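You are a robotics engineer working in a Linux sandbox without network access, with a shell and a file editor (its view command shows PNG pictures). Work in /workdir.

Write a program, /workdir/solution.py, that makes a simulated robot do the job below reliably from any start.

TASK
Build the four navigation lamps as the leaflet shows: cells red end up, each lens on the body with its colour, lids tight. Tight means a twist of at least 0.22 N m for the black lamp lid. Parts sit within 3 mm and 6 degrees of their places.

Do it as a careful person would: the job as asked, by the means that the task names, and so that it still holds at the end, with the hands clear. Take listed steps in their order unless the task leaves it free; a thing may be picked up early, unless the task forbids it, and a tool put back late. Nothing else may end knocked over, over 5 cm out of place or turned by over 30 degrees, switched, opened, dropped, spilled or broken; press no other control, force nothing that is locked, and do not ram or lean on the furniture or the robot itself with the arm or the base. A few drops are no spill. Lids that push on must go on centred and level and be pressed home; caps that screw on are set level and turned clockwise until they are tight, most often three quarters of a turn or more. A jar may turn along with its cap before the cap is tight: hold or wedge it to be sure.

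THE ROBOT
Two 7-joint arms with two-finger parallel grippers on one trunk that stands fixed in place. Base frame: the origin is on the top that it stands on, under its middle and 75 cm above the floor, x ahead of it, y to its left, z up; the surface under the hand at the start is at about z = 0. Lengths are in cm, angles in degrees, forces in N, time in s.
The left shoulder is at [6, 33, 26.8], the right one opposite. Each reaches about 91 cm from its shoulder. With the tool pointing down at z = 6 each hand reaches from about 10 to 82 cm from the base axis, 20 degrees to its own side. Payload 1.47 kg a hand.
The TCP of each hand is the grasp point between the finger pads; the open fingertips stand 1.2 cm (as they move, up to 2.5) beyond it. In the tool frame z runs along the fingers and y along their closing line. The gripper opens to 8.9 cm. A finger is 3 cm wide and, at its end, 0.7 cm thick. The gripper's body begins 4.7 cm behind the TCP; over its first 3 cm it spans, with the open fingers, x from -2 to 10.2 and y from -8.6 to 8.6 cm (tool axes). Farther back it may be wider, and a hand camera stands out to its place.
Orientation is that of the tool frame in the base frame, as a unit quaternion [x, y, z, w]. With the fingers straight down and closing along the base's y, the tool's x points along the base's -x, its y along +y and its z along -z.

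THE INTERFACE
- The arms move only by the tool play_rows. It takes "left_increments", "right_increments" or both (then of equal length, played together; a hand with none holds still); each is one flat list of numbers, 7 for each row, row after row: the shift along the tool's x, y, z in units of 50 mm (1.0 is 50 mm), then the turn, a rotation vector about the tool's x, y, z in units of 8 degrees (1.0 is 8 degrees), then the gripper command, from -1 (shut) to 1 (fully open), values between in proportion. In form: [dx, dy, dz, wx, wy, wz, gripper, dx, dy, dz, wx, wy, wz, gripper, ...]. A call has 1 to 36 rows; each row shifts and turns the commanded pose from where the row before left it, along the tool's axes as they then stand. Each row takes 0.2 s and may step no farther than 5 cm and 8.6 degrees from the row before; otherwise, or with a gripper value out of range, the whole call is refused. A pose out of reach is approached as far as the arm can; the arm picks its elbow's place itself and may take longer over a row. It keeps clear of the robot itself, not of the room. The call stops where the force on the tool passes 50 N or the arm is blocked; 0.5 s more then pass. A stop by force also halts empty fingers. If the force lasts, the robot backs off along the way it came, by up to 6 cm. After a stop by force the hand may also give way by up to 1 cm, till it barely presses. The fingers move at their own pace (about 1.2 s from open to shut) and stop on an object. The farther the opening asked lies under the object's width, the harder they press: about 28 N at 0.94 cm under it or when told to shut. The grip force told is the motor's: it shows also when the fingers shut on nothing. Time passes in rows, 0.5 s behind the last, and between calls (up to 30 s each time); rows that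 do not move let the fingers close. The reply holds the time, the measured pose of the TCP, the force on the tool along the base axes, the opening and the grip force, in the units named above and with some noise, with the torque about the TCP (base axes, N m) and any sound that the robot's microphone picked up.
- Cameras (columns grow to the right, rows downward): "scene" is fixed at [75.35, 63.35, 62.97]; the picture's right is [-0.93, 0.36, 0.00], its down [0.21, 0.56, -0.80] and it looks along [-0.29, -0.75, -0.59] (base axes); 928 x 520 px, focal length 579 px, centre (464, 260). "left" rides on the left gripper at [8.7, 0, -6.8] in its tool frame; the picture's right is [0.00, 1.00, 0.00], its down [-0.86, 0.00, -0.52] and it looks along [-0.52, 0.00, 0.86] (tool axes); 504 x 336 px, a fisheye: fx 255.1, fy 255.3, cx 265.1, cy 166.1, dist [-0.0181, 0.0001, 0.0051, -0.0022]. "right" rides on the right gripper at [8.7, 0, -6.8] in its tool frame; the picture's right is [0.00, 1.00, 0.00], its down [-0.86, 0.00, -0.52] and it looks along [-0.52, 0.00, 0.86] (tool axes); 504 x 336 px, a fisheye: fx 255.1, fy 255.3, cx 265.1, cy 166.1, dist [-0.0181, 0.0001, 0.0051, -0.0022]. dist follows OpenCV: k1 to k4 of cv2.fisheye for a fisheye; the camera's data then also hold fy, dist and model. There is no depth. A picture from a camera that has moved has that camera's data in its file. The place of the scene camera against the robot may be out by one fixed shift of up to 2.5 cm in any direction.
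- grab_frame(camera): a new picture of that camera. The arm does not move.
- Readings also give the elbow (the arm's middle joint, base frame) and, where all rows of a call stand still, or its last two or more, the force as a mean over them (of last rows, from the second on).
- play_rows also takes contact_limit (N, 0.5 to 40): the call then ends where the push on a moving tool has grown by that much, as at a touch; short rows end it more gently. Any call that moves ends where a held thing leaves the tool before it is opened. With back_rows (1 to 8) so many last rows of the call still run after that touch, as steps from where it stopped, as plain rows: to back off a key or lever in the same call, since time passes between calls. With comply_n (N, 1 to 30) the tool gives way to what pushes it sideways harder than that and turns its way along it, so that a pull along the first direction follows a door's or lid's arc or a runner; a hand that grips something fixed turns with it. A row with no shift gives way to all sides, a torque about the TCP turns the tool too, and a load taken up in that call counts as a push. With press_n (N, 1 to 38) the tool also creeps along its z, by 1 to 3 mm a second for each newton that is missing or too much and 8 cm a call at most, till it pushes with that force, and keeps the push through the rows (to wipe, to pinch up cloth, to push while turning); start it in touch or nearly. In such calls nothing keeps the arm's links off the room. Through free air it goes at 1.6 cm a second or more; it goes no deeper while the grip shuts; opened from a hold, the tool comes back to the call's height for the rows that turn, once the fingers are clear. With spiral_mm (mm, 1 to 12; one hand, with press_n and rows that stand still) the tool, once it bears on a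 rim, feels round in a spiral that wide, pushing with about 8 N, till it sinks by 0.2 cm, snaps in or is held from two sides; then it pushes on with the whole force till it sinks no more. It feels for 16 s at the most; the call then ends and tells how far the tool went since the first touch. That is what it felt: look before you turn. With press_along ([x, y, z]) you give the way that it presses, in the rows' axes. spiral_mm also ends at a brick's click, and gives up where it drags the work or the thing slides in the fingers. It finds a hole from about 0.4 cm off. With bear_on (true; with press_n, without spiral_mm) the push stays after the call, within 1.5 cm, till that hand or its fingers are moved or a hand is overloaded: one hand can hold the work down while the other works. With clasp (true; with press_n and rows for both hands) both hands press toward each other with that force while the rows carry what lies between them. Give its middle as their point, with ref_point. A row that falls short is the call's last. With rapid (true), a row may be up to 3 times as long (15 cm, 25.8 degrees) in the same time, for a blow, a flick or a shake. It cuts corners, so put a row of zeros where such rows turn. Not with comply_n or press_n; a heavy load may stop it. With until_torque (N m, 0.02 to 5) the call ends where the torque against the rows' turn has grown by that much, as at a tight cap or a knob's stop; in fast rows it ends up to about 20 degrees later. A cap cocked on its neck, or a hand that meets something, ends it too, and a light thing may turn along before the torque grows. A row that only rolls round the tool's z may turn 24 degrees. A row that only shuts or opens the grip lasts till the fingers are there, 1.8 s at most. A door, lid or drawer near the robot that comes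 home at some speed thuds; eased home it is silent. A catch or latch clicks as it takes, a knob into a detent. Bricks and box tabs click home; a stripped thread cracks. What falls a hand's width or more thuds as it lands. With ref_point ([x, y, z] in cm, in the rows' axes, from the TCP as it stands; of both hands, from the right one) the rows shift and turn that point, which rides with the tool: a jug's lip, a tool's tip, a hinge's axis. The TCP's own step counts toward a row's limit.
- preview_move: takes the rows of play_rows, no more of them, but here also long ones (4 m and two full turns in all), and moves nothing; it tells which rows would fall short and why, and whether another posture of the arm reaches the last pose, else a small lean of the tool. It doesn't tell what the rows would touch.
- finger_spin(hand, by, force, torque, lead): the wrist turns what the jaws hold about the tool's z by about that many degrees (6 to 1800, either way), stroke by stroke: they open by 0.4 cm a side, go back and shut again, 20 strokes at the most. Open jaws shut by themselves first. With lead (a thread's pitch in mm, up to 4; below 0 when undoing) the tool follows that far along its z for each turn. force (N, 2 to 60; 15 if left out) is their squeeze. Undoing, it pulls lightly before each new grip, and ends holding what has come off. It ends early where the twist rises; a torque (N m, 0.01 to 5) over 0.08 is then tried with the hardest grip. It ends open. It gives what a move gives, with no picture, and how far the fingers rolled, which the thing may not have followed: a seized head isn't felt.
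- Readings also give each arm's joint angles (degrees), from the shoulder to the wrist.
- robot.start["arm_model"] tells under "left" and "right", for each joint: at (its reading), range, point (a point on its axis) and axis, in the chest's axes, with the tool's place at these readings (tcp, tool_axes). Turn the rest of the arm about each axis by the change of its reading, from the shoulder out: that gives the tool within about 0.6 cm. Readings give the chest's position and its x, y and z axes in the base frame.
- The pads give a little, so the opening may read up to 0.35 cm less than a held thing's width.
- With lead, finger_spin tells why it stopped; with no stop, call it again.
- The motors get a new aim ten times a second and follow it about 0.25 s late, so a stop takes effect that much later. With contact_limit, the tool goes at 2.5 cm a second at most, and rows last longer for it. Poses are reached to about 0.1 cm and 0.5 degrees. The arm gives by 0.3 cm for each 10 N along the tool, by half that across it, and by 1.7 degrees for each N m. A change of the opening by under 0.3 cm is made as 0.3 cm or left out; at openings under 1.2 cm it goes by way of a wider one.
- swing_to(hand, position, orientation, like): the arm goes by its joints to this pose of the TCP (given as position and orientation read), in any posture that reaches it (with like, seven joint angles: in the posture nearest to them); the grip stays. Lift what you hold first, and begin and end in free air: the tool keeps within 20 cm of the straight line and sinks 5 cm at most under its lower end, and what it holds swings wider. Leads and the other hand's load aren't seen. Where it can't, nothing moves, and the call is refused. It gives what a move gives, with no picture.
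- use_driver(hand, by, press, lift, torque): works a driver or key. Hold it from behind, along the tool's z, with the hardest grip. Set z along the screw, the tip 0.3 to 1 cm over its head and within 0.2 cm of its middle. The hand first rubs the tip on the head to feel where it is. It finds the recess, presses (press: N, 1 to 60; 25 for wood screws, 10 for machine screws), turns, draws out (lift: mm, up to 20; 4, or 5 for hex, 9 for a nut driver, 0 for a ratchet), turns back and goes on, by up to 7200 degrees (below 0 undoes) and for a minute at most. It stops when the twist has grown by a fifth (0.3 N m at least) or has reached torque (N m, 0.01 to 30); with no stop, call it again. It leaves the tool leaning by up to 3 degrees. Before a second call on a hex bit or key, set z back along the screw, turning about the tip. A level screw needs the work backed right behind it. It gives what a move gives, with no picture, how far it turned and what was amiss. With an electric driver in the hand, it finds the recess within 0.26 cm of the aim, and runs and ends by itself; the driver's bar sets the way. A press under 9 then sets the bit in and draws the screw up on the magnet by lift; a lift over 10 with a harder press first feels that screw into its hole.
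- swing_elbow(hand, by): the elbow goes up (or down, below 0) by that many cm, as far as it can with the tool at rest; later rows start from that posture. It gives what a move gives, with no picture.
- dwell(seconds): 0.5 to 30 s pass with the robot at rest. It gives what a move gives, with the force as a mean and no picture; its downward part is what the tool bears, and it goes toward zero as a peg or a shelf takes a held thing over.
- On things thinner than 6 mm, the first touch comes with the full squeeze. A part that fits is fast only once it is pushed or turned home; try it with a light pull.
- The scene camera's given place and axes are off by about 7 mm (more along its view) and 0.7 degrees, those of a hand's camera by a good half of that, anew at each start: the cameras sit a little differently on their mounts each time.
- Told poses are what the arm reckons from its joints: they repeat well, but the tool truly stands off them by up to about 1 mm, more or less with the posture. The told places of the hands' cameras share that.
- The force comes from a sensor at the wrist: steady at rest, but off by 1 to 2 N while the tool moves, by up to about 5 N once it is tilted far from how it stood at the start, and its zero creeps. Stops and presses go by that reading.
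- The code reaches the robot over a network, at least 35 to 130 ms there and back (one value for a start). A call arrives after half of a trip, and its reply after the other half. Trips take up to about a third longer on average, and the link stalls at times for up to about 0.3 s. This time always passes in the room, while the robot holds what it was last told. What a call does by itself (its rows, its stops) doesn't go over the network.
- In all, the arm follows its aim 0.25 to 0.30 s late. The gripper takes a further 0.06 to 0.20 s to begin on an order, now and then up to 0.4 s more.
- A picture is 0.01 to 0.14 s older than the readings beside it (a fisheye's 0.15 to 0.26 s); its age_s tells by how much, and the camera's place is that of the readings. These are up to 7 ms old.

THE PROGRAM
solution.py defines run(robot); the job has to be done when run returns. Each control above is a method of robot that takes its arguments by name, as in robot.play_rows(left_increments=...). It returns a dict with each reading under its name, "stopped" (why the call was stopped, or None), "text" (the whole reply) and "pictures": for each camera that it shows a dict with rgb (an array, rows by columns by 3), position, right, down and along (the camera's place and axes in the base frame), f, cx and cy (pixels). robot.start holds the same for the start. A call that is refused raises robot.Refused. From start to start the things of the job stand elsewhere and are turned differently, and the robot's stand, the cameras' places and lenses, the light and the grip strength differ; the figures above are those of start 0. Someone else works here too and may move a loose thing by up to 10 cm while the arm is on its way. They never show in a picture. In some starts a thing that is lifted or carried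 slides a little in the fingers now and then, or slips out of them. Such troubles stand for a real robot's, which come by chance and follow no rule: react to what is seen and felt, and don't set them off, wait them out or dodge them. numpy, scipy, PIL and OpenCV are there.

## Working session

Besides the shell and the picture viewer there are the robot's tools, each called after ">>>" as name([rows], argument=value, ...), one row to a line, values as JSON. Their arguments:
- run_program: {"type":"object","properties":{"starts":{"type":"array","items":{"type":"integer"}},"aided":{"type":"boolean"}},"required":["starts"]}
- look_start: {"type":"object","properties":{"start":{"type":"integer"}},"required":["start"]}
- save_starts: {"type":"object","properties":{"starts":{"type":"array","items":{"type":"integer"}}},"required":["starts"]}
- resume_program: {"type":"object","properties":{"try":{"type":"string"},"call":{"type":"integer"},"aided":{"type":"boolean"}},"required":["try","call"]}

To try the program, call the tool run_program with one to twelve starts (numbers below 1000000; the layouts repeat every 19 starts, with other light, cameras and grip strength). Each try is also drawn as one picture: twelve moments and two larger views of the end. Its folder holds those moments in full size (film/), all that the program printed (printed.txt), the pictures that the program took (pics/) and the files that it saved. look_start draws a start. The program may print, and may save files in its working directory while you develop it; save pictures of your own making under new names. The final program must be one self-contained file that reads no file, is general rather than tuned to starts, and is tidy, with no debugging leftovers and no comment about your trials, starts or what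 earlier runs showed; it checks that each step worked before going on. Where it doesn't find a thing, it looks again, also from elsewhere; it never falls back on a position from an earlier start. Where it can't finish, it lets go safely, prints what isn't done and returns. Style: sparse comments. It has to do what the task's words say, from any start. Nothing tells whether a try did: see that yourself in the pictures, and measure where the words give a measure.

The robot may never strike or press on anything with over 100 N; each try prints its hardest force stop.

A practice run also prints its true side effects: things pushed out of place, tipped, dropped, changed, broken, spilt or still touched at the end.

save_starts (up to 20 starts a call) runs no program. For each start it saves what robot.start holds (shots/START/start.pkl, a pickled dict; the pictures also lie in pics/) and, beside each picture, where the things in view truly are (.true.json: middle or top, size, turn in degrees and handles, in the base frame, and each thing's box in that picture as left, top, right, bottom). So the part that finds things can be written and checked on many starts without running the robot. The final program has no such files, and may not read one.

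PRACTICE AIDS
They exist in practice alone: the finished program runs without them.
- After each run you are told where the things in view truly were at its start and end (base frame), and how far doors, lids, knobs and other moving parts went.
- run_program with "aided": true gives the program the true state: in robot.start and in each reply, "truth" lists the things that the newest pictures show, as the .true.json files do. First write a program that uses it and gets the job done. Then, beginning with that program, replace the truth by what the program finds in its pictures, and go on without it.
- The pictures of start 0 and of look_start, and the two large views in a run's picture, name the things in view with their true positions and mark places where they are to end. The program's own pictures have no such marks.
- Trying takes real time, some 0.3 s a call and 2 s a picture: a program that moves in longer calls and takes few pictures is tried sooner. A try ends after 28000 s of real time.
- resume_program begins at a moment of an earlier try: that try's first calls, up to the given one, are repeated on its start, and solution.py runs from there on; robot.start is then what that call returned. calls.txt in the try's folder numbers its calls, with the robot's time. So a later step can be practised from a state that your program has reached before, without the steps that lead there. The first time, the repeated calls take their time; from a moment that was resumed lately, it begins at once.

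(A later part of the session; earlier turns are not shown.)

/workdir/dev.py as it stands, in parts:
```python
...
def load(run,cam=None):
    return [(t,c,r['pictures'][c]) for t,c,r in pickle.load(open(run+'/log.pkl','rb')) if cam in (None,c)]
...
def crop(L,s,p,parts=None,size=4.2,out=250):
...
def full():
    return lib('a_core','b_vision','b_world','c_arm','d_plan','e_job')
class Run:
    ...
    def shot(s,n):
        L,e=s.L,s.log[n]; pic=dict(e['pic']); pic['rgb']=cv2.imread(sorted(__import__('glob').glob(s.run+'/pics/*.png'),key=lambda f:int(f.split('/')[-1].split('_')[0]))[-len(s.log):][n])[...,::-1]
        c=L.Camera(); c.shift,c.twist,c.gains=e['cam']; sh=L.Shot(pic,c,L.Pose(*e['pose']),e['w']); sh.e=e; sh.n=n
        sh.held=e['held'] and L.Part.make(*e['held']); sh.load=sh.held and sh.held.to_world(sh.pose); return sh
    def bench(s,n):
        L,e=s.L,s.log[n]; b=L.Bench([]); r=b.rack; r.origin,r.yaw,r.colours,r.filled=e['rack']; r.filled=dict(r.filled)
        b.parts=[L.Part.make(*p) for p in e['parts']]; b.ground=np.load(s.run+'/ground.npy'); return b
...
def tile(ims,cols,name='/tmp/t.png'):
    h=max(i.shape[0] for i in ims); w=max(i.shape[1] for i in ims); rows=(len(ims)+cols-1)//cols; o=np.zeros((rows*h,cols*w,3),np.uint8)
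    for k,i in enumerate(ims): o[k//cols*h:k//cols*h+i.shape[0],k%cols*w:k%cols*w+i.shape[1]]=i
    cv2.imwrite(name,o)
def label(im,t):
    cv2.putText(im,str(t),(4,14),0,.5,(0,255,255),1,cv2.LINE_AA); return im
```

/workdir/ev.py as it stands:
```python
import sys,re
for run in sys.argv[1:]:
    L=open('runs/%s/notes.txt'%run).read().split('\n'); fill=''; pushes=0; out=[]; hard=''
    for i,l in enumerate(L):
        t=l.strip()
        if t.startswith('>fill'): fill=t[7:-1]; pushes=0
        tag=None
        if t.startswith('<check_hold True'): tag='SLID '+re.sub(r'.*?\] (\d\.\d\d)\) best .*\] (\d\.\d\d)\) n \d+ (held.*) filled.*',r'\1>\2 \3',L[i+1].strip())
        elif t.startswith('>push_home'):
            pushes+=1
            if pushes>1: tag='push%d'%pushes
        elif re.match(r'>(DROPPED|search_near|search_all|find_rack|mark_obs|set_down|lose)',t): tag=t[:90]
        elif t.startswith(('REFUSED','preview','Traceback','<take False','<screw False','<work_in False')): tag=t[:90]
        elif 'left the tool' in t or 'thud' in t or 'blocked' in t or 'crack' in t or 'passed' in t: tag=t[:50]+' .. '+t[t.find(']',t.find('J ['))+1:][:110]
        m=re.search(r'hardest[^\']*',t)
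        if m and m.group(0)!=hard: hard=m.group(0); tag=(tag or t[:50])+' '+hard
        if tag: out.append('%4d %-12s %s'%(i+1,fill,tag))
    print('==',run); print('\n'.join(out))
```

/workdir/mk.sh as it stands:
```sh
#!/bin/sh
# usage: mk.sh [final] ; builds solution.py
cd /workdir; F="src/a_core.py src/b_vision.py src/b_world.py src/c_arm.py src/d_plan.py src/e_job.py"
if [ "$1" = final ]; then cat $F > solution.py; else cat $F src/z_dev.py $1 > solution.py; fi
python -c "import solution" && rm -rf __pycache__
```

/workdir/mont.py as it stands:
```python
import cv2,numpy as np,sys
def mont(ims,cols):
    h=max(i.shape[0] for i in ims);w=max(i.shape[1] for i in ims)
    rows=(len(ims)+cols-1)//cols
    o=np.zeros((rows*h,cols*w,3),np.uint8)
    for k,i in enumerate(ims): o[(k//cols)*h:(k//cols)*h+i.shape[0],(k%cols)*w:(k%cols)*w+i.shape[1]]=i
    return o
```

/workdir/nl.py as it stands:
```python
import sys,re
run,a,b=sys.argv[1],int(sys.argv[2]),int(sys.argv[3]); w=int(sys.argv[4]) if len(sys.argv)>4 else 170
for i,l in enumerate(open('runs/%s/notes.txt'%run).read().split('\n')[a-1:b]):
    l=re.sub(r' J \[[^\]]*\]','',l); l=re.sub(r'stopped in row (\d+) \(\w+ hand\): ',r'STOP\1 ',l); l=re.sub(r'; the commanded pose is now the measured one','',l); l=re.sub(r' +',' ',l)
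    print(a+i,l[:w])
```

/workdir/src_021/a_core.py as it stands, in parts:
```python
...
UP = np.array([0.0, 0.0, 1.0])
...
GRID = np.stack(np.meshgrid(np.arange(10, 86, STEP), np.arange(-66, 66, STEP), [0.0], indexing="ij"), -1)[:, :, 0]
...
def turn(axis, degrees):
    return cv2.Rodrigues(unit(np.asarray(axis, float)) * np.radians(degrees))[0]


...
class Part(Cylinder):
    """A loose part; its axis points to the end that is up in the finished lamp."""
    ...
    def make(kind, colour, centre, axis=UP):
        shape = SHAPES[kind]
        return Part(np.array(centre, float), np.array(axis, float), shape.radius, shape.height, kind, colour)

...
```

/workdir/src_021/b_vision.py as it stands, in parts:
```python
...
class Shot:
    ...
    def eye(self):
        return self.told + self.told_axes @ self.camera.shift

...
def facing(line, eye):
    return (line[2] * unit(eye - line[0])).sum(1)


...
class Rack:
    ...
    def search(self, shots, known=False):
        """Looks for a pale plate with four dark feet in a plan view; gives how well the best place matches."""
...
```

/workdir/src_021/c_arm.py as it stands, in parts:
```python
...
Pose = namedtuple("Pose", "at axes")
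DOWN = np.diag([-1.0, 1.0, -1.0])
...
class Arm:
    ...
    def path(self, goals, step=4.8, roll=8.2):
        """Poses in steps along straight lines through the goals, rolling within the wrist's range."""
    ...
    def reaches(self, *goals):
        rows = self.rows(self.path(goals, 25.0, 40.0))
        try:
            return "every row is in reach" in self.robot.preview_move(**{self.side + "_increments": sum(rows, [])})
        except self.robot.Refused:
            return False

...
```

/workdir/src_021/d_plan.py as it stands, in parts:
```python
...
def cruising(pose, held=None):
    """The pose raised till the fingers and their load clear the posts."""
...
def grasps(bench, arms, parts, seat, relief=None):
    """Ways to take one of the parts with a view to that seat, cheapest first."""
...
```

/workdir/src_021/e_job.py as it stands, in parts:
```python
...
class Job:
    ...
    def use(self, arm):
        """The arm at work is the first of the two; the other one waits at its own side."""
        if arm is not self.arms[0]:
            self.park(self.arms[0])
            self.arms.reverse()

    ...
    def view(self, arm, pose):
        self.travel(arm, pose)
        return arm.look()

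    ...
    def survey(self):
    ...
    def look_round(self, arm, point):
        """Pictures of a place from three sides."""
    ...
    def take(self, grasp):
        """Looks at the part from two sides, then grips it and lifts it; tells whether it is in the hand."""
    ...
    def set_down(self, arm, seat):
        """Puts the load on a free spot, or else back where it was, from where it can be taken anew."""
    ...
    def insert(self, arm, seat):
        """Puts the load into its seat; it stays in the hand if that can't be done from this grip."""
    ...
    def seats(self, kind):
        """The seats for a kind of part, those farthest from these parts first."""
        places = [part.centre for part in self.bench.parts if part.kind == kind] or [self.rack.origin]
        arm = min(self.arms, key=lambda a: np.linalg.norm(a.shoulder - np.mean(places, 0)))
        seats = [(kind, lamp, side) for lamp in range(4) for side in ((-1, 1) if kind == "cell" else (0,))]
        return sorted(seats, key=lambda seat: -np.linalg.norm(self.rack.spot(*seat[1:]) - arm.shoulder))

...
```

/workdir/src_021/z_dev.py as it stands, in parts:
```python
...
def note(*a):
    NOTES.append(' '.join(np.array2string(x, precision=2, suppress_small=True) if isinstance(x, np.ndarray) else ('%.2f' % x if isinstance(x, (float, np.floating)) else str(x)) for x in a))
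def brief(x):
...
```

View /tmp/t.png

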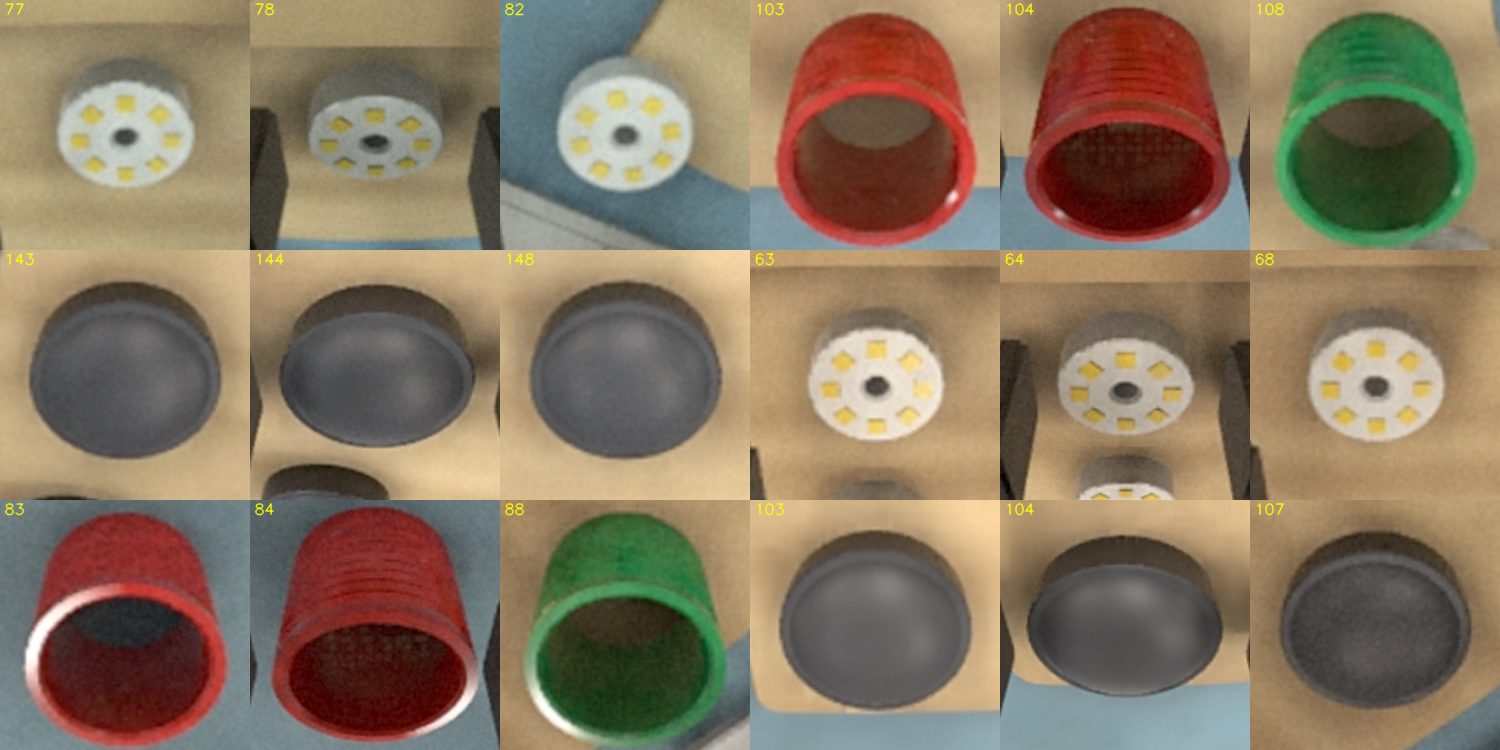

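```bash
cd /workdir && cat > src/x_flip.py <<'E'

def turn_over(job, kind):
    part = [p for p in job.bench.parts if p.kind == kind and p.axis[2] > 0.99][0]
    part.axis = -part.axis
    seat = job.seats(kind)[0]
    for _ in range(7):
        for _, grasp in itertools.islice(grasps(job.bench, job.arms, [part], seat), 12):
            job.use(grasp.arm)
            if grasp.arm.reaches(cruising(grasp.arm.aim), cruising(grasp.pose), grasp.pose):
                break
        if job.take(grasp):
            job.set_down(grasp.arm, seat)
        part = [p for p in job.bench.parts if p.kind == kind][-1] if part not in job.bench.parts else part
        note('>DROPPED turn_over', brief(part))
        if part.axis[2] > 0.9:
            break
    job.look_round(job.arms[0], part.centre)
    job.view(job.arms[0], job.arms[0].facing(cruising(Pose(part.centre, DOWN)).at))
    job.view(job.arms[0], job.arms[0].facing(part.centre + 7 * UP))
def build(self):
    self.survey()
    turn_over(self, 'lid'); turn_over(self, 'ring')
Job.build = build
E
./mk.sh src/x_flip.py
```

```text
(no output)
```

>>> run_program(starts=[1,4,102,103,14,17], aided=true)

```text
start 1: the program ran to its end; ended at 290 s after 187 calls; force stops 0; side effects: none; picture: runs/022_start1/film.png
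truly, at the start (base frame, cm): lamp rack middle [58.2, 2.8, 5.5], turned 94.0 degrees; blue cell middle [60.0, -31.5, 3.4], turned 90.0 degrees; blue cell middle [60.0, -26.5, 3.4], turned 90.0 degrees; blue cell middle [60.0, -21.5, 3.4], turned 90.0 degrees; blue cell middle [62.9, -13.2, 3.4], turned -131.0 degrees; blue cell middle [55.0, -31.5, 3.4], turned 90.0 degrees; blue cell middle [55.0, -26.5, 3.4], turned 90.0 degrees; blue cell middle [55.0, -21.5, 3.4], turned 90.0 degrees; blue cell middle [49.0, -13.0, 3.4], turned 95.0 degrees; white led ring middle [49.2, -29.0, 1.6], turned 90.0 degrees; white led ring middle [49.2, -19.0, 1.6], turned 90.0 degrees; white led ring middle [34.6, -24.7, 0.7], turned -30.0 degrees; white led ring middle [42.7, -19.0, 1.6], turned 90.0 degrees; yellow lens middle [51.5, 30.0, 3.2], turned 90.0 degrees; white lens middle [41.0, 21.3, 3.2], turned -6.0 degrees; red lens middle [34.4, 28.9, 2.3], turned -98.0 degrees
truly, at the end (base frame, cm): lamp rack middle [58.2, 2.8, 5.5], turned 94.0 degrees; blue cell middle [60.0, -31.5, 3.4], turned 90.0 degrees; blue cell middle [60.0, -26.5, 3.4], turned 90.0 degrees; blue cell middle [60.0, -21.5, 3.4], turned 90.0 degrees; blue cell middle [62.9, -13.2, 3.4], turned -131.0 degrees; blue cell middle [55.0, -31.5, 3.4], turned 90.0 degrees; blue cell middle [55.0, -26.5, 3.4], turned 90.0 degrees; blue cell middle [55.0, -21.5, 3.4], turned 90.0 degrees; blue cell middle [49.0, -13.0, 3.4], turned 95.0 degrees; white led ring middle [49.2, -29.0, 1.6], turned 90.0 degrees; white led ring middle [49.2, -19.0, 1.6], turned 90.0 degrees; white led ring middle [34.6, -24.7, 0.7], turned -30.0 degrees; white led ring middle [62.0, 37.9, 1.6], turned 112.0 degrees; yellow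 lens middle [51.5, 30.0, 3.2], turned 90.0 degrees; white lens middle [41.0, 21.3, 3.2], turned -6.0 degrees; red lens middle [34.4, 28.9, 2.3], turned -98.0 degrees
Not fitted: 8 x cell, 4 x ring, 4 x lens, 4 x lid
filled 0 {'take': 5, 'search_near': 1, 'search_all': 0, 'find_rack': 0, 'mark_obstacle': 0, 'set_down': 4, 'push_home': 0} slid 0 left 0 swings 28 cpu 15

start 4: the program ran to its end; ended at 247 s after 139 calls; force stops 0; side effects: none; picture: runs/022_start4/film.png
truly, at the start (base frame, cm): lamp rack middle [56.7, -2.5, 5.5], turned 88.0 degrees; blue cell middle [69.6, -33.0, 2.5], turned 88.0 degrees; blue cell middle [70.6, -28.2, 2.5], turned 76.0 degrees; blue cell middle [66.5, -24.4, 2.5], turned -45.0 degrees; blue cell middle [59.5, -21.9, 3.4], turned 90.0 degrees; blue cell middle [54.5, -36.8, 3.4], turned 90.0 degrees; blue cell middle [54.5, -31.8, 3.4], turned 90.0 degrees; blue cell middle [54.5, -26.8, 3.4], turned 90.0 degrees; blue cell middle [54.5, -21.8, 3.4], turned 90.0 degrees; white led ring middle [48.7, -34.3, 1.6], turned 90.0 degrees; white led ring middle [49.5, -21.1, 1.6], turned 99.0 degrees; white led ring middle [30.8, -28.3, 0.7], turned 57.0 degrees; white led ring middle [42.0, -21.2, 1.6], turned 17.0 degrees; yellow lens middle [51.0, 24.7, 3.2], turned 90.0 degrees; white lens middle [42.5, 15.9, 3.2], turned 90.0 degrees; red lens middle [42.5, 24.7, 3.2], turned 90.0 degrees
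truly, at the end (base frame, cm): lamp rack middle [56.7, -2.5, 5.5], turned 88.0 degrees; blue cell middle [69.6, -33.0, 2.5], turned 88.0 degrees; blue cell middle [70.6, -28.2, 2.5], turned 76.0 degrees; blue cell middle [66.5, -24.4, 2.5], turned -45.0 degrees; blue cell middle [59.5, -21.9, 3.4], turned 90.0 degrees; blue cell middle [54.5, -36.8, 3.4], turned 90.0 degrees; blue cell middle [54.5, -31.8, 3.4], turned 90.0 degrees; blue cell middle [54.5, -26.8, 3.4], turned 90.0 degrees; blue cell middle [54.5, -21.8, 3.4], turned 90.0 degrees; white led ring middle [48.7, -34.3, 1.6], turned 90.0 degrees; white led ring middle [49.5, -21.1, 1.6], turned 99.0 degrees; white led ring middle [30.8, -28.3, 0.7], turned 57.0 degrees; white led ring middle [59.9, 33.9, 1.6], turned 127.0 degrees; yellow lens middle [51.0, 24.7, 3.2], turned 90.0 degrees; white lens middle [42.5, 15.9, 3.2], turned 90.0 degrees; red lens middle [42.5, 24.7, 3.2], turned 90.0 degrees
Not fitted: 8 x cell, 4 x ring, 4 x lens, 4 x lid
filled 0 {'take': 4, 'search_near': 0, 'search_all': 0, 'find_rack': 0, 'mark_obstacle': 0, 'set_down': 4, 'push_home': 0} slid 0 left 0 swings 5 cpu 12

start 102: the program ran to its end; ended at 372 s after 212 calls; force stops 0; side effects: none; picture: runs/022_start102/film.png
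truly, at the start (base frame, cm): lamp rack middle [57.2, -7.3, 5.5], turned 90.0 degrees; blue cell middle [60.0, -41.5, 3.4], turned 90.0 degrees; blue cell middle [60.0, -36.5, 3.4], turned 90.0 degrees; blue cell middle [60.0, -31.5, 3.4], turned 90.0 degrees; blue cell middle [60.0, -26.5, 3.4], turned 90.0 degrees; blue cell middle [55.0, -41.5, 3.4], turned 90.0 degrees; blue cell middle [55.0, -36.5, 3.4], turned 90.0 degrees; blue cell middle [55.0, -31.5, 3.4], turned 90.0 degrees; blue cell middle [58.1, -22.4, 3.4], turned 85.0 degrees; white led ring middle [49.2, -39.0, 1.6], turned 90.0 degrees; white led ring middle [49.2, -29.0, 1.6], turned 90.0 degrees; white led ring middle [42.7, -39.0, 1.6], turned 90.0 degrees; white led ring middle [38.4, -27.1, 1.2], turned -36.0 degrees; yellow lens middle [51.5, 20.0, 3.2], turned 90.0 degrees; white lens middle [40.3, 13.6, 3.2], turned 176.0 degrees; red lens middle [27.5, 28.5, 2.3], turned 53.0 degrees
truly, at the end (base frame, cm): lamp rack middle [57.2, -7.3, 5.5], turned 90.0 degrees; blue cell middle [60.0, -41.5, 3.4], turned 90.0 degrees; blue cell middle [60.0, -36.5, 3.4], turned 90.0 degrees; blue cell middle [60.0, -31.5, 3.4], turned 90.0 degrees; blue cell middle [60.0, -26.5, 3.4], turned 90.0 degrees; blue cell middle [55.0, -41.5, 3.4], turned 90.0 degrees; blue cell middle [55.0, -36.5, 3.4], turned 90.0 degrees; blue cell middle [55.0, -31.5, 3.4], turned 90.0 degrees; blue cell middle [58.1, -22.4, 3.4], turned 85.0 degrees; white led ring middle [49.2, -39.0, 1.6], turned 90.0 degrees; white led ring middle [49.2, -29.0, 1.6], turned 90.0 degrees; white led ring middle [60.0, 28.1, 1.6], turned 127.0 degrees; white led ring middle [38.4, -27.1, 1.2], turned -36.0 degrees; yellow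 lens middle [51.5, 20.0, 3.2], turned 90.0 degrees; white lens middle [40.3, 13.6, 3.2], turned 176.0 degrees; red lens middle [27.5, 28.5, 2.3], turned 53.0 degrees
Not fitted: 8 x cell, 4 x ring, 4 x lens, 4 x lid
filled 0 {'take': 5, 'search_near': 1, 'search_all': 0, 'find_rack': 0, 'mark_obstacle': 0, 'set_down': 4, 'push_home': 0} slid 0 left 0 swings 13 cpu 18

start 103: the program ran to its end; ended at 383 s after 222 calls; force stops 0; side effects: none; picture: runs/022_start103/film.png
truly, at the start (base frame, cm): lamp rack middle [60.9, -1.8, 5.5], turned 87.0 degrees; blue cell middle [60.0, -36.5, 3.4], turned 90.0 degrees; blue cell middle [60.0, -31.5, 3.4], turned 90.0 degrees; blue cell middle [60.0, -26.5, 3.4], turned 90.0 degrees; blue cell middle [60.0, -21.5, 3.4], turned 90.0 degrees; blue cell middle [55.0, -36.5, 3.4], turned 90.0 degrees; blue cell middle [55.0, -31.5, 3.4], turned 90.0 degrees; blue cell middle [55.0, -26.5, 3.4], turned 90.0 degrees; blue cell middle [55.0, -21.5, 3.4], turned 90.0 degrees; white led ring middle [49.2, -34.0, 1.6], turned 90.0 degrees; white led ring middle [49.1, -22.2, 1.6], turned -139.0 degrees; white led ring middle [41.7, -17.5, 1.6], turned 29.0 degrees; white led ring middle [42.7, -24.0, 1.6], turned 90.0 degrees; yellow lens middle [51.5, 25.0, 3.2], turned 90.0 degrees; white lens middle [38.9, 12.1, 2.8], turned -44.0 degrees; red lens middle [43.0, 25.0, 3.2], turned 90.0 degrees
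truly, at the end (base frame, cm): lamp rack middle [60.9, -1.8, 5.5], turned 87.0 degrees; blue cell middle [60.0, -36.5, 3.4], turned 90.0 degrees; blue cell middle [60.0, -31.5, 3.4], turned 90.0 degrees; blue cell middle [60.0, -26.5, 3.4], turned 90.0 degrees; blue cell middle [60.0, -21.5, 3.4], turned 90.0 degrees; blue cell middle [55.0, -36.5, 3.4], turned 90.0 degrees; blue cell middle [55.0, -31.5, 3.4], turned 90.0 degrees; blue cell middle [55.0, -26.5, 3.4], turned 90.0 degrees; blue cell middle [55.0, -21.5, 3.4], turned 90.0 degrees; white led ring middle [49.2, -34.0, 1.6], turned 90.0 degrees; white led ring middle [49.1, -22.2, 1.6], turned -139.0 degrees; white led ring middle [60.0, 26.0, 2.7], turned 178.0 degrees; white led ring middle [42.7, -24.0, 1.6], turned 90.0 degrees; yellow lens middle [51.5, 25.0, 3.2], turned 90.0 degrees; white lens middle [38.9, 12.1, 2.8], turned -44.0 degrees; red lens middle [43.0, 25.0, 3.2], turned 90.0 degrees
Not fitted: 8 x cell, 4 x ring, 4 x lens, 4 x lid
filled 0 {'take': 9, 'search_near': 6, 'search_all': 0, 'find_rack': 0, 'mark_obstacle': 0, 'set_down': 3, 'push_home': 0} slid 1 left 0 swings 10 cpu 24

start 14: the program ran to its end; ended at 254 s after 147 calls; force stops 0; side effects: none; picture: runs/022_start14/film.png
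truly, at the start (base frame, cm): lamp rack middle [54.7, -2.8, 5.5], turned 91.0 degrees; blue cell middle [60.0, -36.5, 3.4], turned 90.0 degrees; blue cell middle [60.0, -31.5, 3.4], turned 90.0 degrees; blue cell middle [60.0, -26.5, 3.4], turned 90.0 degrees; blue cell middle [60.0, -21.5, 3.4], turned 90.0 degrees; blue cell middle [55.0, -36.5, 3.4], turned 90.0 degrees; blue cell middle [55.0, -31.5, 3.4], turned 90.0 degrees; blue cell middle [55.0, -26.5, 3.4], turned 90.0 degrees; blue cell middle [53.8, -17.3, 3.4], turned 20.0 degrees; white led ring middle [49.2, -34.0, 1.6], turned 90.0 degrees; white led ring middle [50.4, -22.9, 1.6], turned -143.0 degrees; white led ring middle [32.5, -34.9, 0.7], turned -167.0 degrees; white led ring middle [42.2, -20.4, 1.6], turned 114.0 degrees; yellow lens middle [51.5, 25.0, 3.2], turned 90.0 degrees; white lens middle [39.5, 15.4, 3.2], turned 65.0 degrees; red lens middle [43.0, 25.0, 3.2], turned 90.0 degrees
truly, at the end (base frame, cm): lamp rack middle [54.7, -2.8, 5.5], turned 91.0 degrees; blue cell middle [60.0, -36.5, 3.4], turned 90.0 degrees; blue cell middle [60.0, -31.5, 3.4], turned 90.0 degrees; blue cell middle [60.0, -26.5, 3.4], turned 90.0 degrees; blue cell middle [60.0, -21.5, 3.4], turned 90.0 degrees; blue cell middle [55.0, -36.5, 3.4], turned 90.0 degrees; blue cell middle [55.0, -31.5, 3.4], turned 90.0 degrees; blue cell middle [55.0, -26.5, 3.4], turned 90.0 degrees; blue cell middle [53.8, -17.3, 3.4], turned 20.0 degrees; white led ring middle [49.2, -34.0, 1.6], turned 90.0 degrees; white led ring middle [50.4, -22.9, 1.6], turned -143.0 degrees; white led ring middle [32.5, -34.9, 0.7], turned -167.0 degrees; white led ring middle [60.1, 33.9, 1.6], turned 82.0 degrees; yellow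 lens middle [51.5, 25.0, 3.2], turned 90.0 degrees; white lens middle [39.5, 15.4, 3.2], turned 65.0 degrees; red lens middle [43.0, 25.0, 3.2], turned 90.0 degrees
Not fitted: 8 x cell, 4 x ring, 4 x lens, 4 x lid
filled 0 {'take': 4, 'search_near': 0, 'search_all': 0, 'find_rack': 0, 'mark_obstacle': 0, 'set_down': 4, 'push_home': 0} slid 0 left 0 swings 9 cpu 13

start 17: the program ran to its end; ended at 313 s after 182 calls; force stops 0; side effects: none; picture: runs/022_start17/film.png
truly, at the start (base frame, cm): lamp rack middle [56.5, -8.0, 5.5], turned 87.0 degrees; blue cell middle [70.9, -32.7, 2.5], turned 15.0 degrees; blue cell middle [68.4, -28.6, 2.5], turned -165.0 degrees; blue cell middle [60.0, -31.5, 3.4], turned 90.0 degrees; blue cell middle [60.0, -26.5, 3.4], turned 90.0 degrees; blue cell middle [55.0, -41.5, 3.4], turned 90.0 degrees; blue cell middle [55.0, -36.5, 3.4], turned 90.0 degrees; blue cell middle [55.0, -31.5, 3.4], turned 90.0 degrees; blue cell middle [55.0, -26.5, 3.4], turned 90.0 degrees; white led ring middle [49.2, -39.0, 1.6], turned 90.0 degrees; white led ring middle [49.2, -29.0, 1.6], turned 90.0 degrees; white led ring middle [34.8, -43.0, 0.7], turned -66.0 degrees; white led ring middle [40.3, -23.4, 1.6], turned 37.0 degrees; yellow lens middle [51.5, 20.0, 3.2], turned 90.0 degrees; white lens middle [43.0, 11.2, 3.2], turned 90.0 degrees; red lens middle [43.0, 20.0, 3.2], turned 90.0 degrees
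truly, at the end (base frame, cm): lamp rack middle [56.5, -8.0, 5.5], turned 87.0 degrees; blue cell middle [70.9, -32.7, 2.5], turned 15.0 degrees; blue cell middle [68.4, -28.6, 2.5], turned -165.0 degrees; blue cell middle [60.0, -31.5, 3.4], turned 90.0 degrees; blue cell middle [60.0, -26.5, 3.4], turned 90.0 degrees; blue cell middle [55.0, -41.5, 3.4], turned 90.0 degrees; blue cell middle [55.0, -36.5, 3.4], turned 90.0 degrees; blue cell middle [55.0, -31.5, 3.4], turned 90.0 degrees; blue cell middle [55.0, -26.5, 3.4], turned 90.0 degrees; white led ring middle [49.2, -39.0, 1.6], turned 90.0 degrees; white led ring middle [49.2, -29.0, 1.6], turned 90.0 degrees; white led ring middle [34.8, -43.0, 0.7], turned -66.0 degrees; white led ring middle [60.1, 28.1, 1.6], turned 83.0 degrees; yellow lens middle [51.5, 20.0, 3.2], turned 90.0 degrees; white lens middle [43.0, 11.2, 3.2], turned 90.0 degrees; red lens middle [43.0, 20.0, 3.2], turned 90.0 degrees
Not fitted: 8 x cell, 4 x ring, 4 x lens, 4 x lid
filled 0 {'take': 6, 'search_near': 2, 'search_all': 0, 'find_rack': 0, 'mark_obstacle': 0, 'set_down': 4, 'push_home': 0} slid 0 left 0 swings 14 cpu 17
```

```bash
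cd /workdir && python ev.py 022_start1 022_start4 022_start102 022_start103 022_start17 | cut -c1-150; cat > /tmp/a.py <<'E'
import sys; sys.path.insert(0,'/workdir')
from dev import *
L=full()
ims=[]
for st in (1,4,102,103,14,17):
  R=Run(L,'022_start%d'%st)
  ns=[n for n,e in enumerate(R.log) if e['tag']=='']
  print(st,ns)
  for n in (ns[1],ns[3],ns[4]):
     s=R.shot(n); p=[L.Part.make(*p) for p in R.log[n]['parts'] if p[0]=='lid'][-1]
     ims.append(label(crop(L,s,p,[],size=3.6),'%d %d'%(st,n)))
tile(ims[:18],6)
E
python /tmp/a.py
```

```text
== 022_start1
  75              >set_down (left (lid 0 0))
  84              >DROPPED turn_over lid[50.05, 48.05, 2.69]/[0.866, 0.5, -0.003]
 114              >lose (left lid[50.3, 47.88, 2.73]/[0.866, 0.501, 0.008])
 115              >search_near (left [50.3, 47.88, 2.73])
 126              <take False
 127              >DROPPED turn_over lid[50.31, 47.87, 2.74]/[-0.871, -0.492, -0.018]
 163              >set_down (left (lid 0 0))
 179              >DROPPED turn_over lid[50.01, 47.96, 1.36]/[-0.005, 0.001, 1.0]
 206              #142 l t222 P[42.4, -17.99, 7.45] y121 l53 err [ 0 ..  stopped in row 1 (left hand): the arm was blocked; the commanded pose is now 
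 215              >set_down (left (ring 2 0))
 233              >DROPPED turn_over ring[61.98, 37.97, 2.68]/[-0.002, -1.0, 0.012]
 256              >set_down (left (ring 2 0))
 265              >DROPPED turn_over ring[61.98, 37.93, 2.17]/[0.002, 0.002, 1.0]
== 022_start4
  75              >set_down (left (lid 0 0))
  87              >DROPPED turn_over lid[51.99, 43.99, 2.64]/[1.0, 0.002, 0.001]
 105              >set_down (left (lid 0 0))
 114              >DROPPED turn_over lid[54.0, 43.91, 1.58]/[0.004, 0.002, 1.0]
 147              >set_down (left (ring 2 0))
 156              >DROPPED turn_over ring[61.87, 33.97, 2.73]/[0.001, -1.0, -0.002]
 174              >set_down (left (ring 2 0))
 183              >DROPPED turn_over ring[59.93, 33.92, 2.12]/[-0.014, -0.028, 1.0]
== 022_start102
 148              >set_down (left (lid 0 0))
 157              >DROPPED turn_over lid[39.91, -4.0, 2.75]/[-0.001, 1.0, 0.004]
 182              >set_down (left (lid 0 0))
 191              >DROPPED turn_over lid[39.9, -1.98, 1.29]/[0.004, 0.005, 1.0]
 205              #155 l t275 P[41.98, -38.3, 10.55] y121 l52 err [- ..  stopped in row 12 (left hand): the arm was blocked; the commanded pose is now
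 213              #160 l t280 P[42.34, -38.05, 7.04] y120 l51 err [0 ..  stopped in row 1 (left hand): the arm was blocked; the commanded pose is now 
 222              >set_down (left (ring 2 0))
 231              >DROPPED turn_over ring[59.84, 25.94, 2.62]/[-0.0, -1.0, 0.006]
 246              >lose (left ring[60.01, 26.1, 2.62]/[0.008, -0.999, -0.037])
 247              >search_near (left [60.01, 26.1, 2.62])
 255              <take False
 256              >DROPPED turn_over ring[60.0, 26.07, 2.53]/[-0.021, 1.0, -0.016]
 274              >set_down (left (ring 2 0))
 283              >DROPPED turn_over ring[60.04, 28.01, 2.19]/[-0.041, 0.022, 0.999]
== 022_start103
  86              >set_down (left (lid 0 0))
  90              SLID 0.44>0.57 held lid[0.97, 0.01, 2.19]/[0.522, 0.0, 0.853]
  96              >DROPPED turn_over lid[41.96, -5.96, 2.67]/[-0.504, -0.864, -0.002]
 121              >set_down (left (lid 0 0))
 130              >DROPPED turn_over lid[43.97, -7.99, 1.59]/[-0.0, -0.002, 1.0]
 161              >set_down (left (ring 2 0))
 170              >DROPPED turn_over ring[59.97, 26.02, 2.79]/[-0.004, -1.0, -0.001]
 192              >lose (left ring[59.93, 25.9, 2.76]/[-0.005, -0.999, 0.049])
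 193              >search_near (left [59.93, 25.9, 2.76])
 201              <take False
 202              >DROPPED turn_over ring[59.94, 25.92, 2.72]/[0.021, 0.999, -0.024]
 217              >lose (left ring[59.91, 25.92, 2.71]/[0.027, 0.999, -0.033])
 218              >search_near (left [59.91, 25.92, 2.71])
 226              <take False
 227              >DROPPED turn_over ring[59.94, 25.91, 2.72]/[0.021, 0.999, -0.031]
 242              >lose (left ring[59.91, 25.9, 2.71]/[0.029, 0.999, -0.034])
 243              >search_near (left [59.91, 25.9, 2.71])
 251              <take False
 252              >DROPPED turn_over ring[59.92, 25.9, 2.71]/[0.045, 0.999, -0.018]
 267              >lose (left ring[59.93, 25.91, 2.7]/[0.028, 0.999, -0.029])
 268              >search_near (left [59.93, 25.91, 2.7])
 276              <take False
 277              >DROPPED turn_over ring[59.92, 26.0, 2.71]/[0.073, 0.994, 0.086]
 292              >lose (left ring[59.93, 25.92, 2.73]/[0.046, 0.999, 0.022])
 293              >search_near (left [59.93, 25.92, 2.73])
 301              <take False
 302              >DROPPED turn_over ring[59.91, 25.9, 2.66]/[0.026, 0.999, -0.034]
 317              >lose (left ring[59.92, 25.93, 2.71]/[0.027, 0.999, -0.02])
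 318              >search_near (left [59.92, 25.93, 2.71])
 326              <take False
 327              >DROPPED turn_over ring[59.91, 25.91, 2.66]/[-0.015, -0.999, 0.04]
== 022_start17
  87              >set_down (left (lid 0 0))
 101              >DROPPED turn_over lid[39.88, -8.03, 2.62]/[0.001, -1.0, -0.005]
 119              >set_down (left (lid 0 0))
 128              >DROPPED turn_over lid[39.86, -8.05, 1.51]/[-0.002, 0.031, 1.0]
 156              >set_down (left (ring 2 0))
 178              >DROPPED turn_over ring[60.07, 28.05, 2.72]/[-0.0, -1.0, 0.001]
 200              >lose (left ring[59.59, 28.13, 2.63]/[0.02, -1.0, 0.003])
 201              >search_near (left [59.59, 28.13, 2.63])
 209              <take False
 210              >DROPPED turn_over ring[59.6, 28.15, 2.49]/[0.017, -1.0, 0.014]
 225              >lose (left ring[59.59, 28.11, 2.65]/[0.028, -1.0, 0.004])
 226              >search_near (left [59.59, 28.11, 2.65])
 234              <take False
 235              >DROPPED turn_over ring[59.62, 28.14, 2.54]/[-0.005, 1.0, -0.012]
 253              >set_down (left (ring 2 0))
 262              >DROPPED turn_over ring[59.9, 27.92, 2.42]/[0.0, -0.001, 1.0]
1 [36, 37, 38, 39, 40, 49, 50, 51, 52, 53]
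4 [30, 31, 32, 33, 34, 43, 44, 45, 46, 47]
102 [52, 53, 54, 55, 56, 71, 72, 73, 74, 75]
103 [30, 31, 32, 33, 34, 75, 76, 77, 78, 79]
14 [30, 31, 32, 33, 34, 43, 44, 45, 46, 47]
17 [30, 31, 32, 33, 34, 55, 56, 57, 58, 59]
```

View /tmp/t.png

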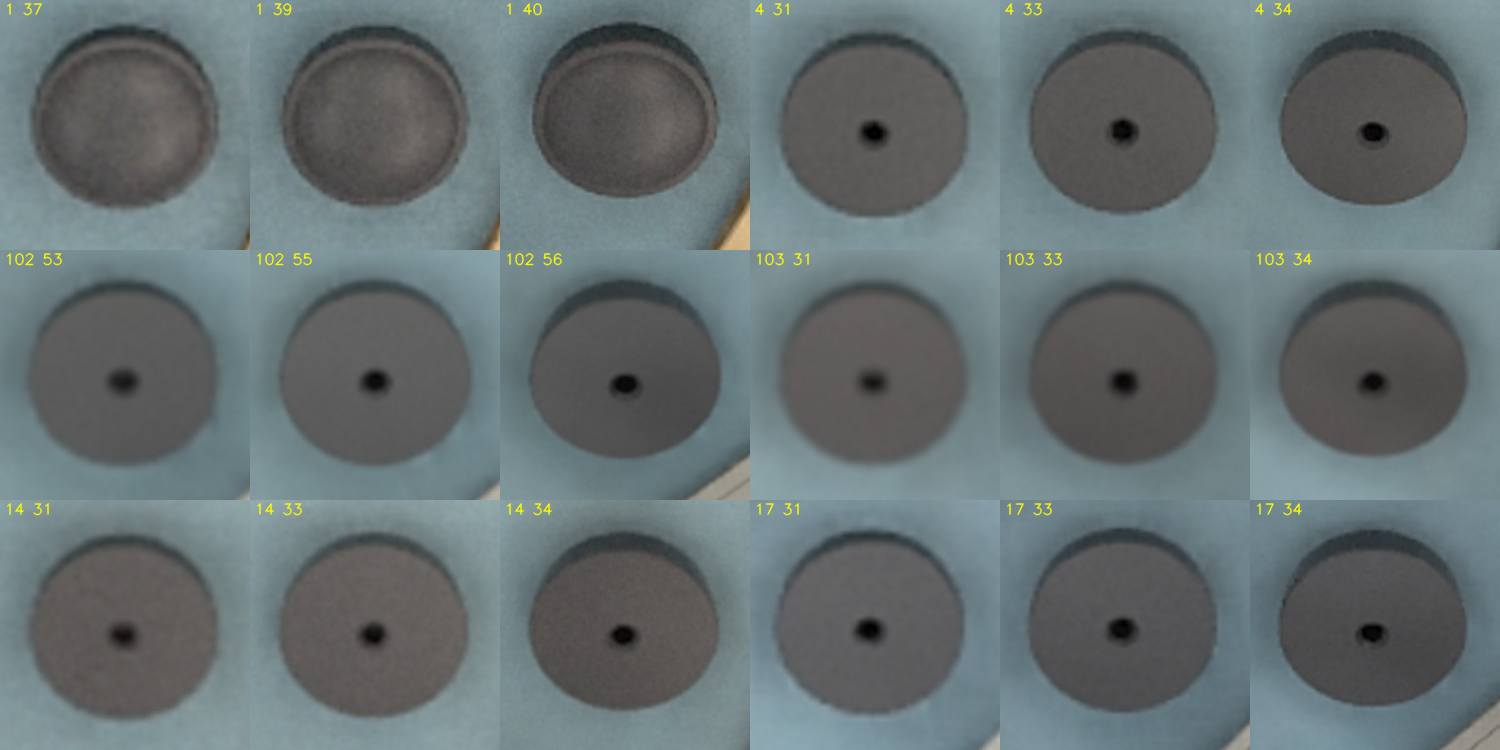

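```bash
cd /workdir && python nl.py 022_start103 170 202 150; echo; python nl.py 022_start102 198 221 190; echo; python nl.py 022_start1 96 114 150;  python nl.py 022_start1 202 208 190
```

```text
170 >DROPPED turn_over ring[59.97, 26.02, 2.79]/[-0.004, -1.0, -0.001]
171 >take ((left ring[59.97, 26.02, 2.79]/[-0.004, -1.0, -0.001] P[59.97, 24.91, 4.37] y90 l35 5.58))
172  #123 l t216 P[59.95, 26.02, 15.1] y175 l0 err [-0.02 -0. 0. ] w 5.52 F [-0.5 0.1 -0.2] 
173  #124 shot39
174  #125 l t220 P[59.96, 24.87, 9.2] y90 l35 err [-0.01 -0.04 -0.09] w 5.52 F [-0.2 -0.2 -0.6] 
175  #126 shot40
176  >refine (ring[59.97, 26.02, 2.79]/[-0.004, -1.0, -0.001] (shot39 shot40))
177  fit ring[59.93, 25.9, 2.76]/[-0.005, -0.999, 0.049] 0.73
178  <refine ring[59.93, 25.9, 2.76]/[-0.005, -0.999, 0.049]
179  #127 l t221 P[59.95, 24.88, 6.66] y90 l32 err [0.03 0.01 0.01] w 5.52 F [-0.1 0.1 -0.5] 
180  #128 l t223 P[59.91, 24.88, 4.33] y90 l32 err [-0.01 0.01 -0.07] w 5.52 F [-0.3 0. -0.4] 
181  #129 shot41
182  >refine (ring[59.93, 25.9, 2.76]/[-0.005, -0.999, 0.049] (shot39 shot40 shot41))
183  fit ring[59.91, 25.92, 2.73]/[-0.009, -1.0, 0.027] 0.60
184  fit ring[59.91, 25.92, 2.8]/[-0.005, -0.999, 0.052] 0.52
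185  fit ring[59.91, 25.9, 2.74]/[-0.007, -0.999, 0.038] 0.62
186  fit ring[59.92, 25.98, 2.73]/[-0.064, -0.996, -0.062] 0.69
187  fit ring[59.91, 25.98, 2.73]/[-0.06, -0.996, -0.062] 0.70
188  fit ring[59.91, 25.91, 2.77]/[0.101, -0.995, 0.022] 0.42
189  fit ring[59.91, 26.01, 2.77]/[0.038, -0.948, 0.315] 0.31
190  fit ring[59.93, 25.87, 2.77]/[-0.188, -0.97, 0.154] 0.32
191  #130 l t225 P[59.89, 24.93, 9.25] y90 l35 err [-0.08 0.02 -0.04] w 5.52 F [-0.2 -0.2 -0.7] 
192  >lose (left ring[59.93, 25.9, 2.76]/[-0.005, -0.999, 0.049])
193  >search_near (left [59.93, 25.9, 2.76])
194  #131 l t227 P[59.04, 24.11, 21.99] y63 l0 err [ 0.04 -0.01 -0.01] w 8.88 F [-0.5 0.1 -0.4] 
195  #132 shot42
196  #133 l t232 P[61.91, 25.65, 21.93] y173 l0 err [ 0. 0.01 -0.07] w 8.88 F [-0.5 -0.2 -0.3] 
197  #134 shot43
198  #135 l t236 P[59.52, 27.85, 21.94] y-77 l0 err [ 0.03 0. -0.06] w 8.88 F [-0.4 0.1 -0.4] 
199  #136 shot44
200 parts (red lens[42.94, 24.95, 3.33]/[-0.001, -0.003, 1.0] green lens[51.4, 16.16, 3.26]/[0.006, -0.007, 1.0] yellow lens[51.43, 24.96, 3.29]/[-0.006, 
201 <take False
202 >DROPPED turn_over ring[59.94, 25.92, 2.72]/[0.021, 0.999, -0.024]

198 #148 l t266 P[39.92, -1.96, 15.12] y134 l0 err [0.02 0.02 0.02] w 8.87 F [ 0.1 -0.1 0.7] 
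199 #149 shot55
200 #150 l t268 P[39.82, -1.96, 8.28] y134 l0 err [-0.08 0.02 -0.01] w 8.87 F [0.1 0. 0.7] 
201 #151 shot56
202 >take ((left ring[42.71, -38.93, 1.55]/[-0.03, -0.022, -0.999] P[42.2, -37.87, 3.85] y121 l52 5.58))
203  #153 l t272 P[42.16, -37.95, 16.7] y71 l52 err [-0.04 -0.08 0.02] w 5.61 F [0. 2.6 1. ] 
204  #154 shot57
205  #155 l t275 P[41.98, -38.3, 10.55] y121 l52 err [-0.22 -0.43 2.38] w 5.61 F [1. 3.2 1.4] STOP12 the arm was blocked ['the left wrist leant on something, up to 29 N', 'stops so far: 1']
206  #156 l t276 P[41.72, -38.17, 12.83] y121 l50 err [-0.26 0.13 -1.72] w 5.61 F [ 2.9 -3.5 -15. ] ['stops so far: 1']
207  #157 l t277 P[41.71, -38.17, 12.85] y121 l50 err None w 5.61 F [ 3. -3.5 -14.7] ['stops so far: 1']
208  #158 l t279 P[42.46, -38.25, 9.9] y121 l54 err [ 0.26 -0.38 1.73] w 5.61 F [0.2 2.8 1.1] ['stops so far: 1']
209  #159 shot58
210  >refine (ring[42.71, -38.93, 1.55]/[-0.03, -0.022, -0.999] (shot57 shot58))
211  fit ring[42.5, -39.04, 1.59]/[-0.025, 0.027, -0.999] 0.87
212  <refine ring[42.5, -39.04, 1.59]/[-0.025, 0.027, -0.999]
213  #160 l t280 P[42.34, -38.05, 7.04] y120 l51 err [0.36 0.04 0.85] w 5.61 F [0.2 2.1 0.9] STOP1 the arm was blocked ['the left wrist leant on something, up to 14 N', 'stops so far: 2']
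214  #161 l t283 P[42.05, -38.14, 3.93] y120 l50 err [ 0.07 -0.05 -0.01] w 5.61 F [0. 2.5 1.2] ['the left wrist leant on something, up to 13 N', 'stops so far: 2']
215  #162 shot59
216  >refine (ring[42.5, -39.04, 1.59]/[-0.025, 0.027, -0.999] (shot57 shot58 shot59))
217  fit ring[42.5, -39.08, 1.5]/[-0.033, -0.002, -0.999] 0.91
218  <refine ring[42.5, -39.08, 1.5]/[-0.033, -0.002, -0.999]
219  #163 l t285 P[42.05, -38.14, 3.92] y120 l50 err [ 0.07 -0.05 -0.02] w 3.60 F [0.3 2.5 1.6] ['stops so far: 2']
220  #164 l t286 P[42.0, -38.16, 6.43] y120 l50 err [ 0.02 -0.07 -0.01] w 3.60 F [0.2 2.4 0.7] ['stops so far: 2']
221 <take True

96 SWING [-50.43 41.44 52. 87.47 145.66 -68.07 -75.09]
97  #74 l t135 P[50.03, 48.11, 16.6] y-83 l0 err [-0.02 0.06 0. ] w 7.18 F [-0.4 0.6 0.5] 
98 SWING [-59.68 53.68 73.63 90.05 127.35 -76.9 -62.26]
99  #75 l t136 P[50.01, 48.05, 16.62] y-83 l0 err [-0.04 -0. 0.02] w 7.18 F [-0.1 0.5 0.1] 
100  #76 l t138 P[50.66, 48.33, 16.08] y-121 l20 err [-0.24 -0.21 6.89] w 7.18 F [-0.2 0. -0.1] 
101  #77 shot27
102  >refine (lid[50.05, 48.05, 2.69]/[0.866, 0.5, -0.003] (shot26 shot27))
103  fit lid[50.3, 47.9, 2.73]/[0.865, 0.502, 0.008] 0.84
104  <refine lid[50.3, 47.9, 2.73]/[0.865, 0.502, 0.008]
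105  #78 l t139 P[50.47, 48.31, 15.03] y-124 l21 err [-0.66 -0.07 8.6 ] w 7.18 F [ 0.1 0.4 -0.1] 
106  #79 l t140 P[50.42, 48.23, 14.64] y-125 l21 err [-0.71 -0.15 10.51] w 7.18 F [-0.3 -0.1 0.1] 
107  #80 shot28
108  >refine (lid[50.3, 47.9, 2.73]/[0.865, 0.502, 0.008] (shot26 shot27 shot28))
109  fit lid[50.3, 47.88, 2.73]/[0.866, 0.501, 0.008] 0.86
110  <refine lid[50.3, 47.88, 2.73]/[0.866, 0.501, 0.008]
111  #81 l t142 P[50.42, 48.23, 14.65] y-125 l21 err [0. 0. 0.01] w 0.00 F [-0.1 0.4 0.3] 
112  #82 l t144 P[50.42, 48.24, 14.64] y-125 l21 err [0. 0.01 0. ] w 7.14 F [-0.1 0.3 0.3] 
113  #83 l t145 P[50.43, 48.22, 14.63] y-126 l21 err [-0.47 -0.32 5.44] w 7.14 F [-0.3 0.2 0.2] 
114  >lose (left lid[50.3, 47.88, 2.73]/[0.866, 0.501, 0.008])
202  #141 shot42
203  >refine (ring[42.61, -19.03, 1.46]/[-0.014, -0.011, -1.0] (shot41 shot42))
204  fit ring[42.68, -19.01, 1.49]/[-0.006, -0.009, -1.0] 0.91
205  <refine ring[42.68, -19.01, 1.49]/[-0.006, -0.009, -1.0]
206  #142 l t222 P[42.4, -17.99, 7.45] y121 l53 err [ 0.29 -0.01 1.41] w 5.55 F [-0.1 0. 0.5] STOP1 the arm was blocked ['the left wrist leant on something, up to 16 N', 'stops so far: 1']
207  #143 l t224 P[42.1, -17.97, 3.87] y120 l52 err [-0.01 0.01 0.08] w 5.55 F [-0.1 0.2 0.3] ['the left wrist leant on something, up to 14 N', 'stops so far: 1']
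208  #144 shot43
```

```bash
cd /workdir && grep -c mark_obstacle runs/017_*/notes.txt runs/020_*/notes.txt | grep -v ':0'; grep -h "leant on\|struck" runs/01[4-9]_*/notes.txt runs/02*/notes.txt | grep -o "the [a-z ]* leant on[^']*" | sort | uniq -c; grep "#155\|#160\|#161" runs/022_start102/notes.txt | cut -c1-200; grep "#142 \|#143 " runs/022_start1/notes.txt | cut -c1-200; cat > /tmp/a.py <<'E'
import sys; sys.path.insert(0,'/workdir')
from dev import *
import re
L=full()
st=pickle.load(open('shots/102/start.pkl','rb')); print(st['chest position'])
m=st['arm_model']['left']; print(np.round(m['point'],1)); print(np.round(m['axis'],2)); print(m['range'])
def fk(m,J,chest):
    spin,shift,pts=np.eye(3),np.zeros(3),[]
    for p,a,c in zip(np.array(m['point']),np.array(m['axis']),J-np.array(m['at'])):
        pts.append(shift+spin@p); s=L.turn(spin@a,c); spin,shift=s@spin,pts[-1]+s@(shift-pts[-1])
    return np.array(pts+[shift+spin@m['tcp']])+chest
for run,calls in (('102',(155,160,161)),('1',(142,143))):
    st=pickle.load(open('shots/%s/start.pkl'%run,'rb')); g=np.load('runs/022_start%s/ground.npy'%run)
    ij=np.argwhere(g>3); print('leaflet',L.GRID[tuple(ij.min(0))],L.GRID[tuple(ij.max(0))])
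    for l in open('runs/022_start%s/notes.txt'%run):
        if any('#%d l'%c in l for c in calls):
            J=np.array(eval(re.search(r'J (\[[^\]]*\])',l).group(1))); P=fk(st['arm_model']['left'],J,np.array(st['chest position'])); print(np.round(P[3:],1).tolist())
E
python /tmp/a.py
```

```text
runs/017_start10/notes.txt:1
runs/020_start29/notes.txt:2
      1 the left wrist leant on something, up to 13 N
      3 the left wrist leant on something, up to 14 N
      1 the left wrist leant on something, up to 15 N
      1 the left wrist leant on something, up to 16 N
      1 the left wrist leant on something, up to 29 N
      2 the left wrist leant on something, up to 7 N
      1 the left wrist leant on something, up to 9 N
      1 the right forearm leant on something, up to 57 N
      1 the right upper arm leant on something, up to 49 N
 #155 l t275 P[41.98, -38.3, 10.55] y121 l52 err [-0.22 -0.43  2.38] w 5.61 F [1.  3.2 1.4] J [71, 54, -8, 83, 7, -9, 2] stopped in row 12 (left hand): the arm was blocked; the commanded pose is now t
 #160 l t280 P[42.34, -38.05, 7.04] y120 l51 err [0.36 0.04 0.85] w 5.61 F [0.2 2.1 0.9] J [66, 58, -3, 80, 6, -9, 0] stopped in row 1 (left hand): the arm was blocked; the commanded pose is now the m
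 #161 l t283 P[42.05, -38.14, 3.93] y120 l50 err [ 0.07 -0.05 -0.01] w 5.61 F [0.  2.5 1.2] J [67, 62, -4, 78, 6, -11, 0]  ['the left wrist leant on something, up to 13 N', 'stops so far: 2']
 #142 l t222 P[42.4, -17.99, 7.45] y121 l53 err [ 0.29 -0.01  1.41] w 5.55 F [-0.1  0.   0.5] J [46, 36, 4, 127, -10, -36, 1] stopped in row 1 (left hand): the arm was blocked; the commanded pose is n
 #143 l t224 P[42.1, -17.97, 3.87] y120 l52 err [-0.01  0.01  0.08] w 5.55 F [-0.1  0.2  0.3] J [47, 42, 3, 125, -10, -40, 0]  ['the left wrist leant on something, up to 14 N', 'stops so far: 1']
[-0.02, 0.0, 26.8]
[[ 6.  33.   0. ]
 [ 6.  33.   0. ]
 [ 1.4 35.9 28.8]
 [ 5.4 32.7 29.8]
 [32.7 10.6 30.1]
 [32.7 10.6 30.1]
 [38.7  5.8 20.4]]
[[ 0.    0.   -1.  ]
 [ 0.54  0.84  0.  ]
 [ 0.16 -0.1  -0.98]
 [ 0.63  0.78  0.02]
 [-0.76  0.61  0.21]
 [ 0.63  0.78  0.  ]
 [-0.   -0.    1.  ]]
[[-175.0, 175.0], [-116.0, 118.0], [-175.0, 175.0], [-3.0, 181.0], [-175.0, 175.0], [-95.0, 178.0], [-175.0, 175.0]]
leaflet [ 10.   -28.25   0.  ] [32.  13.5  0. ]
[[15.4, 7.9, 39.8], [29.1, -17.8, 20.3], [29.1, -17.8, 20.3], [35.1, -28.6, 20.5], [41.0, -38.9, 11.4]]
[[17.5, 7.9, 37.9], [30.7, -17.6, 17.7], [30.7, -17.6, 17.7], [36.8, -28.3, 17.5], [42.5, -38.5, 8.1]]
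[[17.4, 7.1, 35.9], [30.3, -17.8, 14.7], [30.3, -17.8, 14.7], [36.4, -28.5, 14.6], [42.1, -38.7, 5.2]]
leaflet [ 10.   -18.25   0.  ] [31.75 23.25  0.  ]
[[20.6, 17.3, 47.4], [31.1, 3.3, 17.0], [31.1, 3.3, 17.0], [37.5, -7.3, 17.3], [43.8, -17.5, 8.3]]
[[21.8, 15.6, 45.1], [31.0, 3.3, 13.5], [31.0, 3.3, 13.5], [37.3, -7.2, 13.7], [43.5, -17.5, 4.8]]
```

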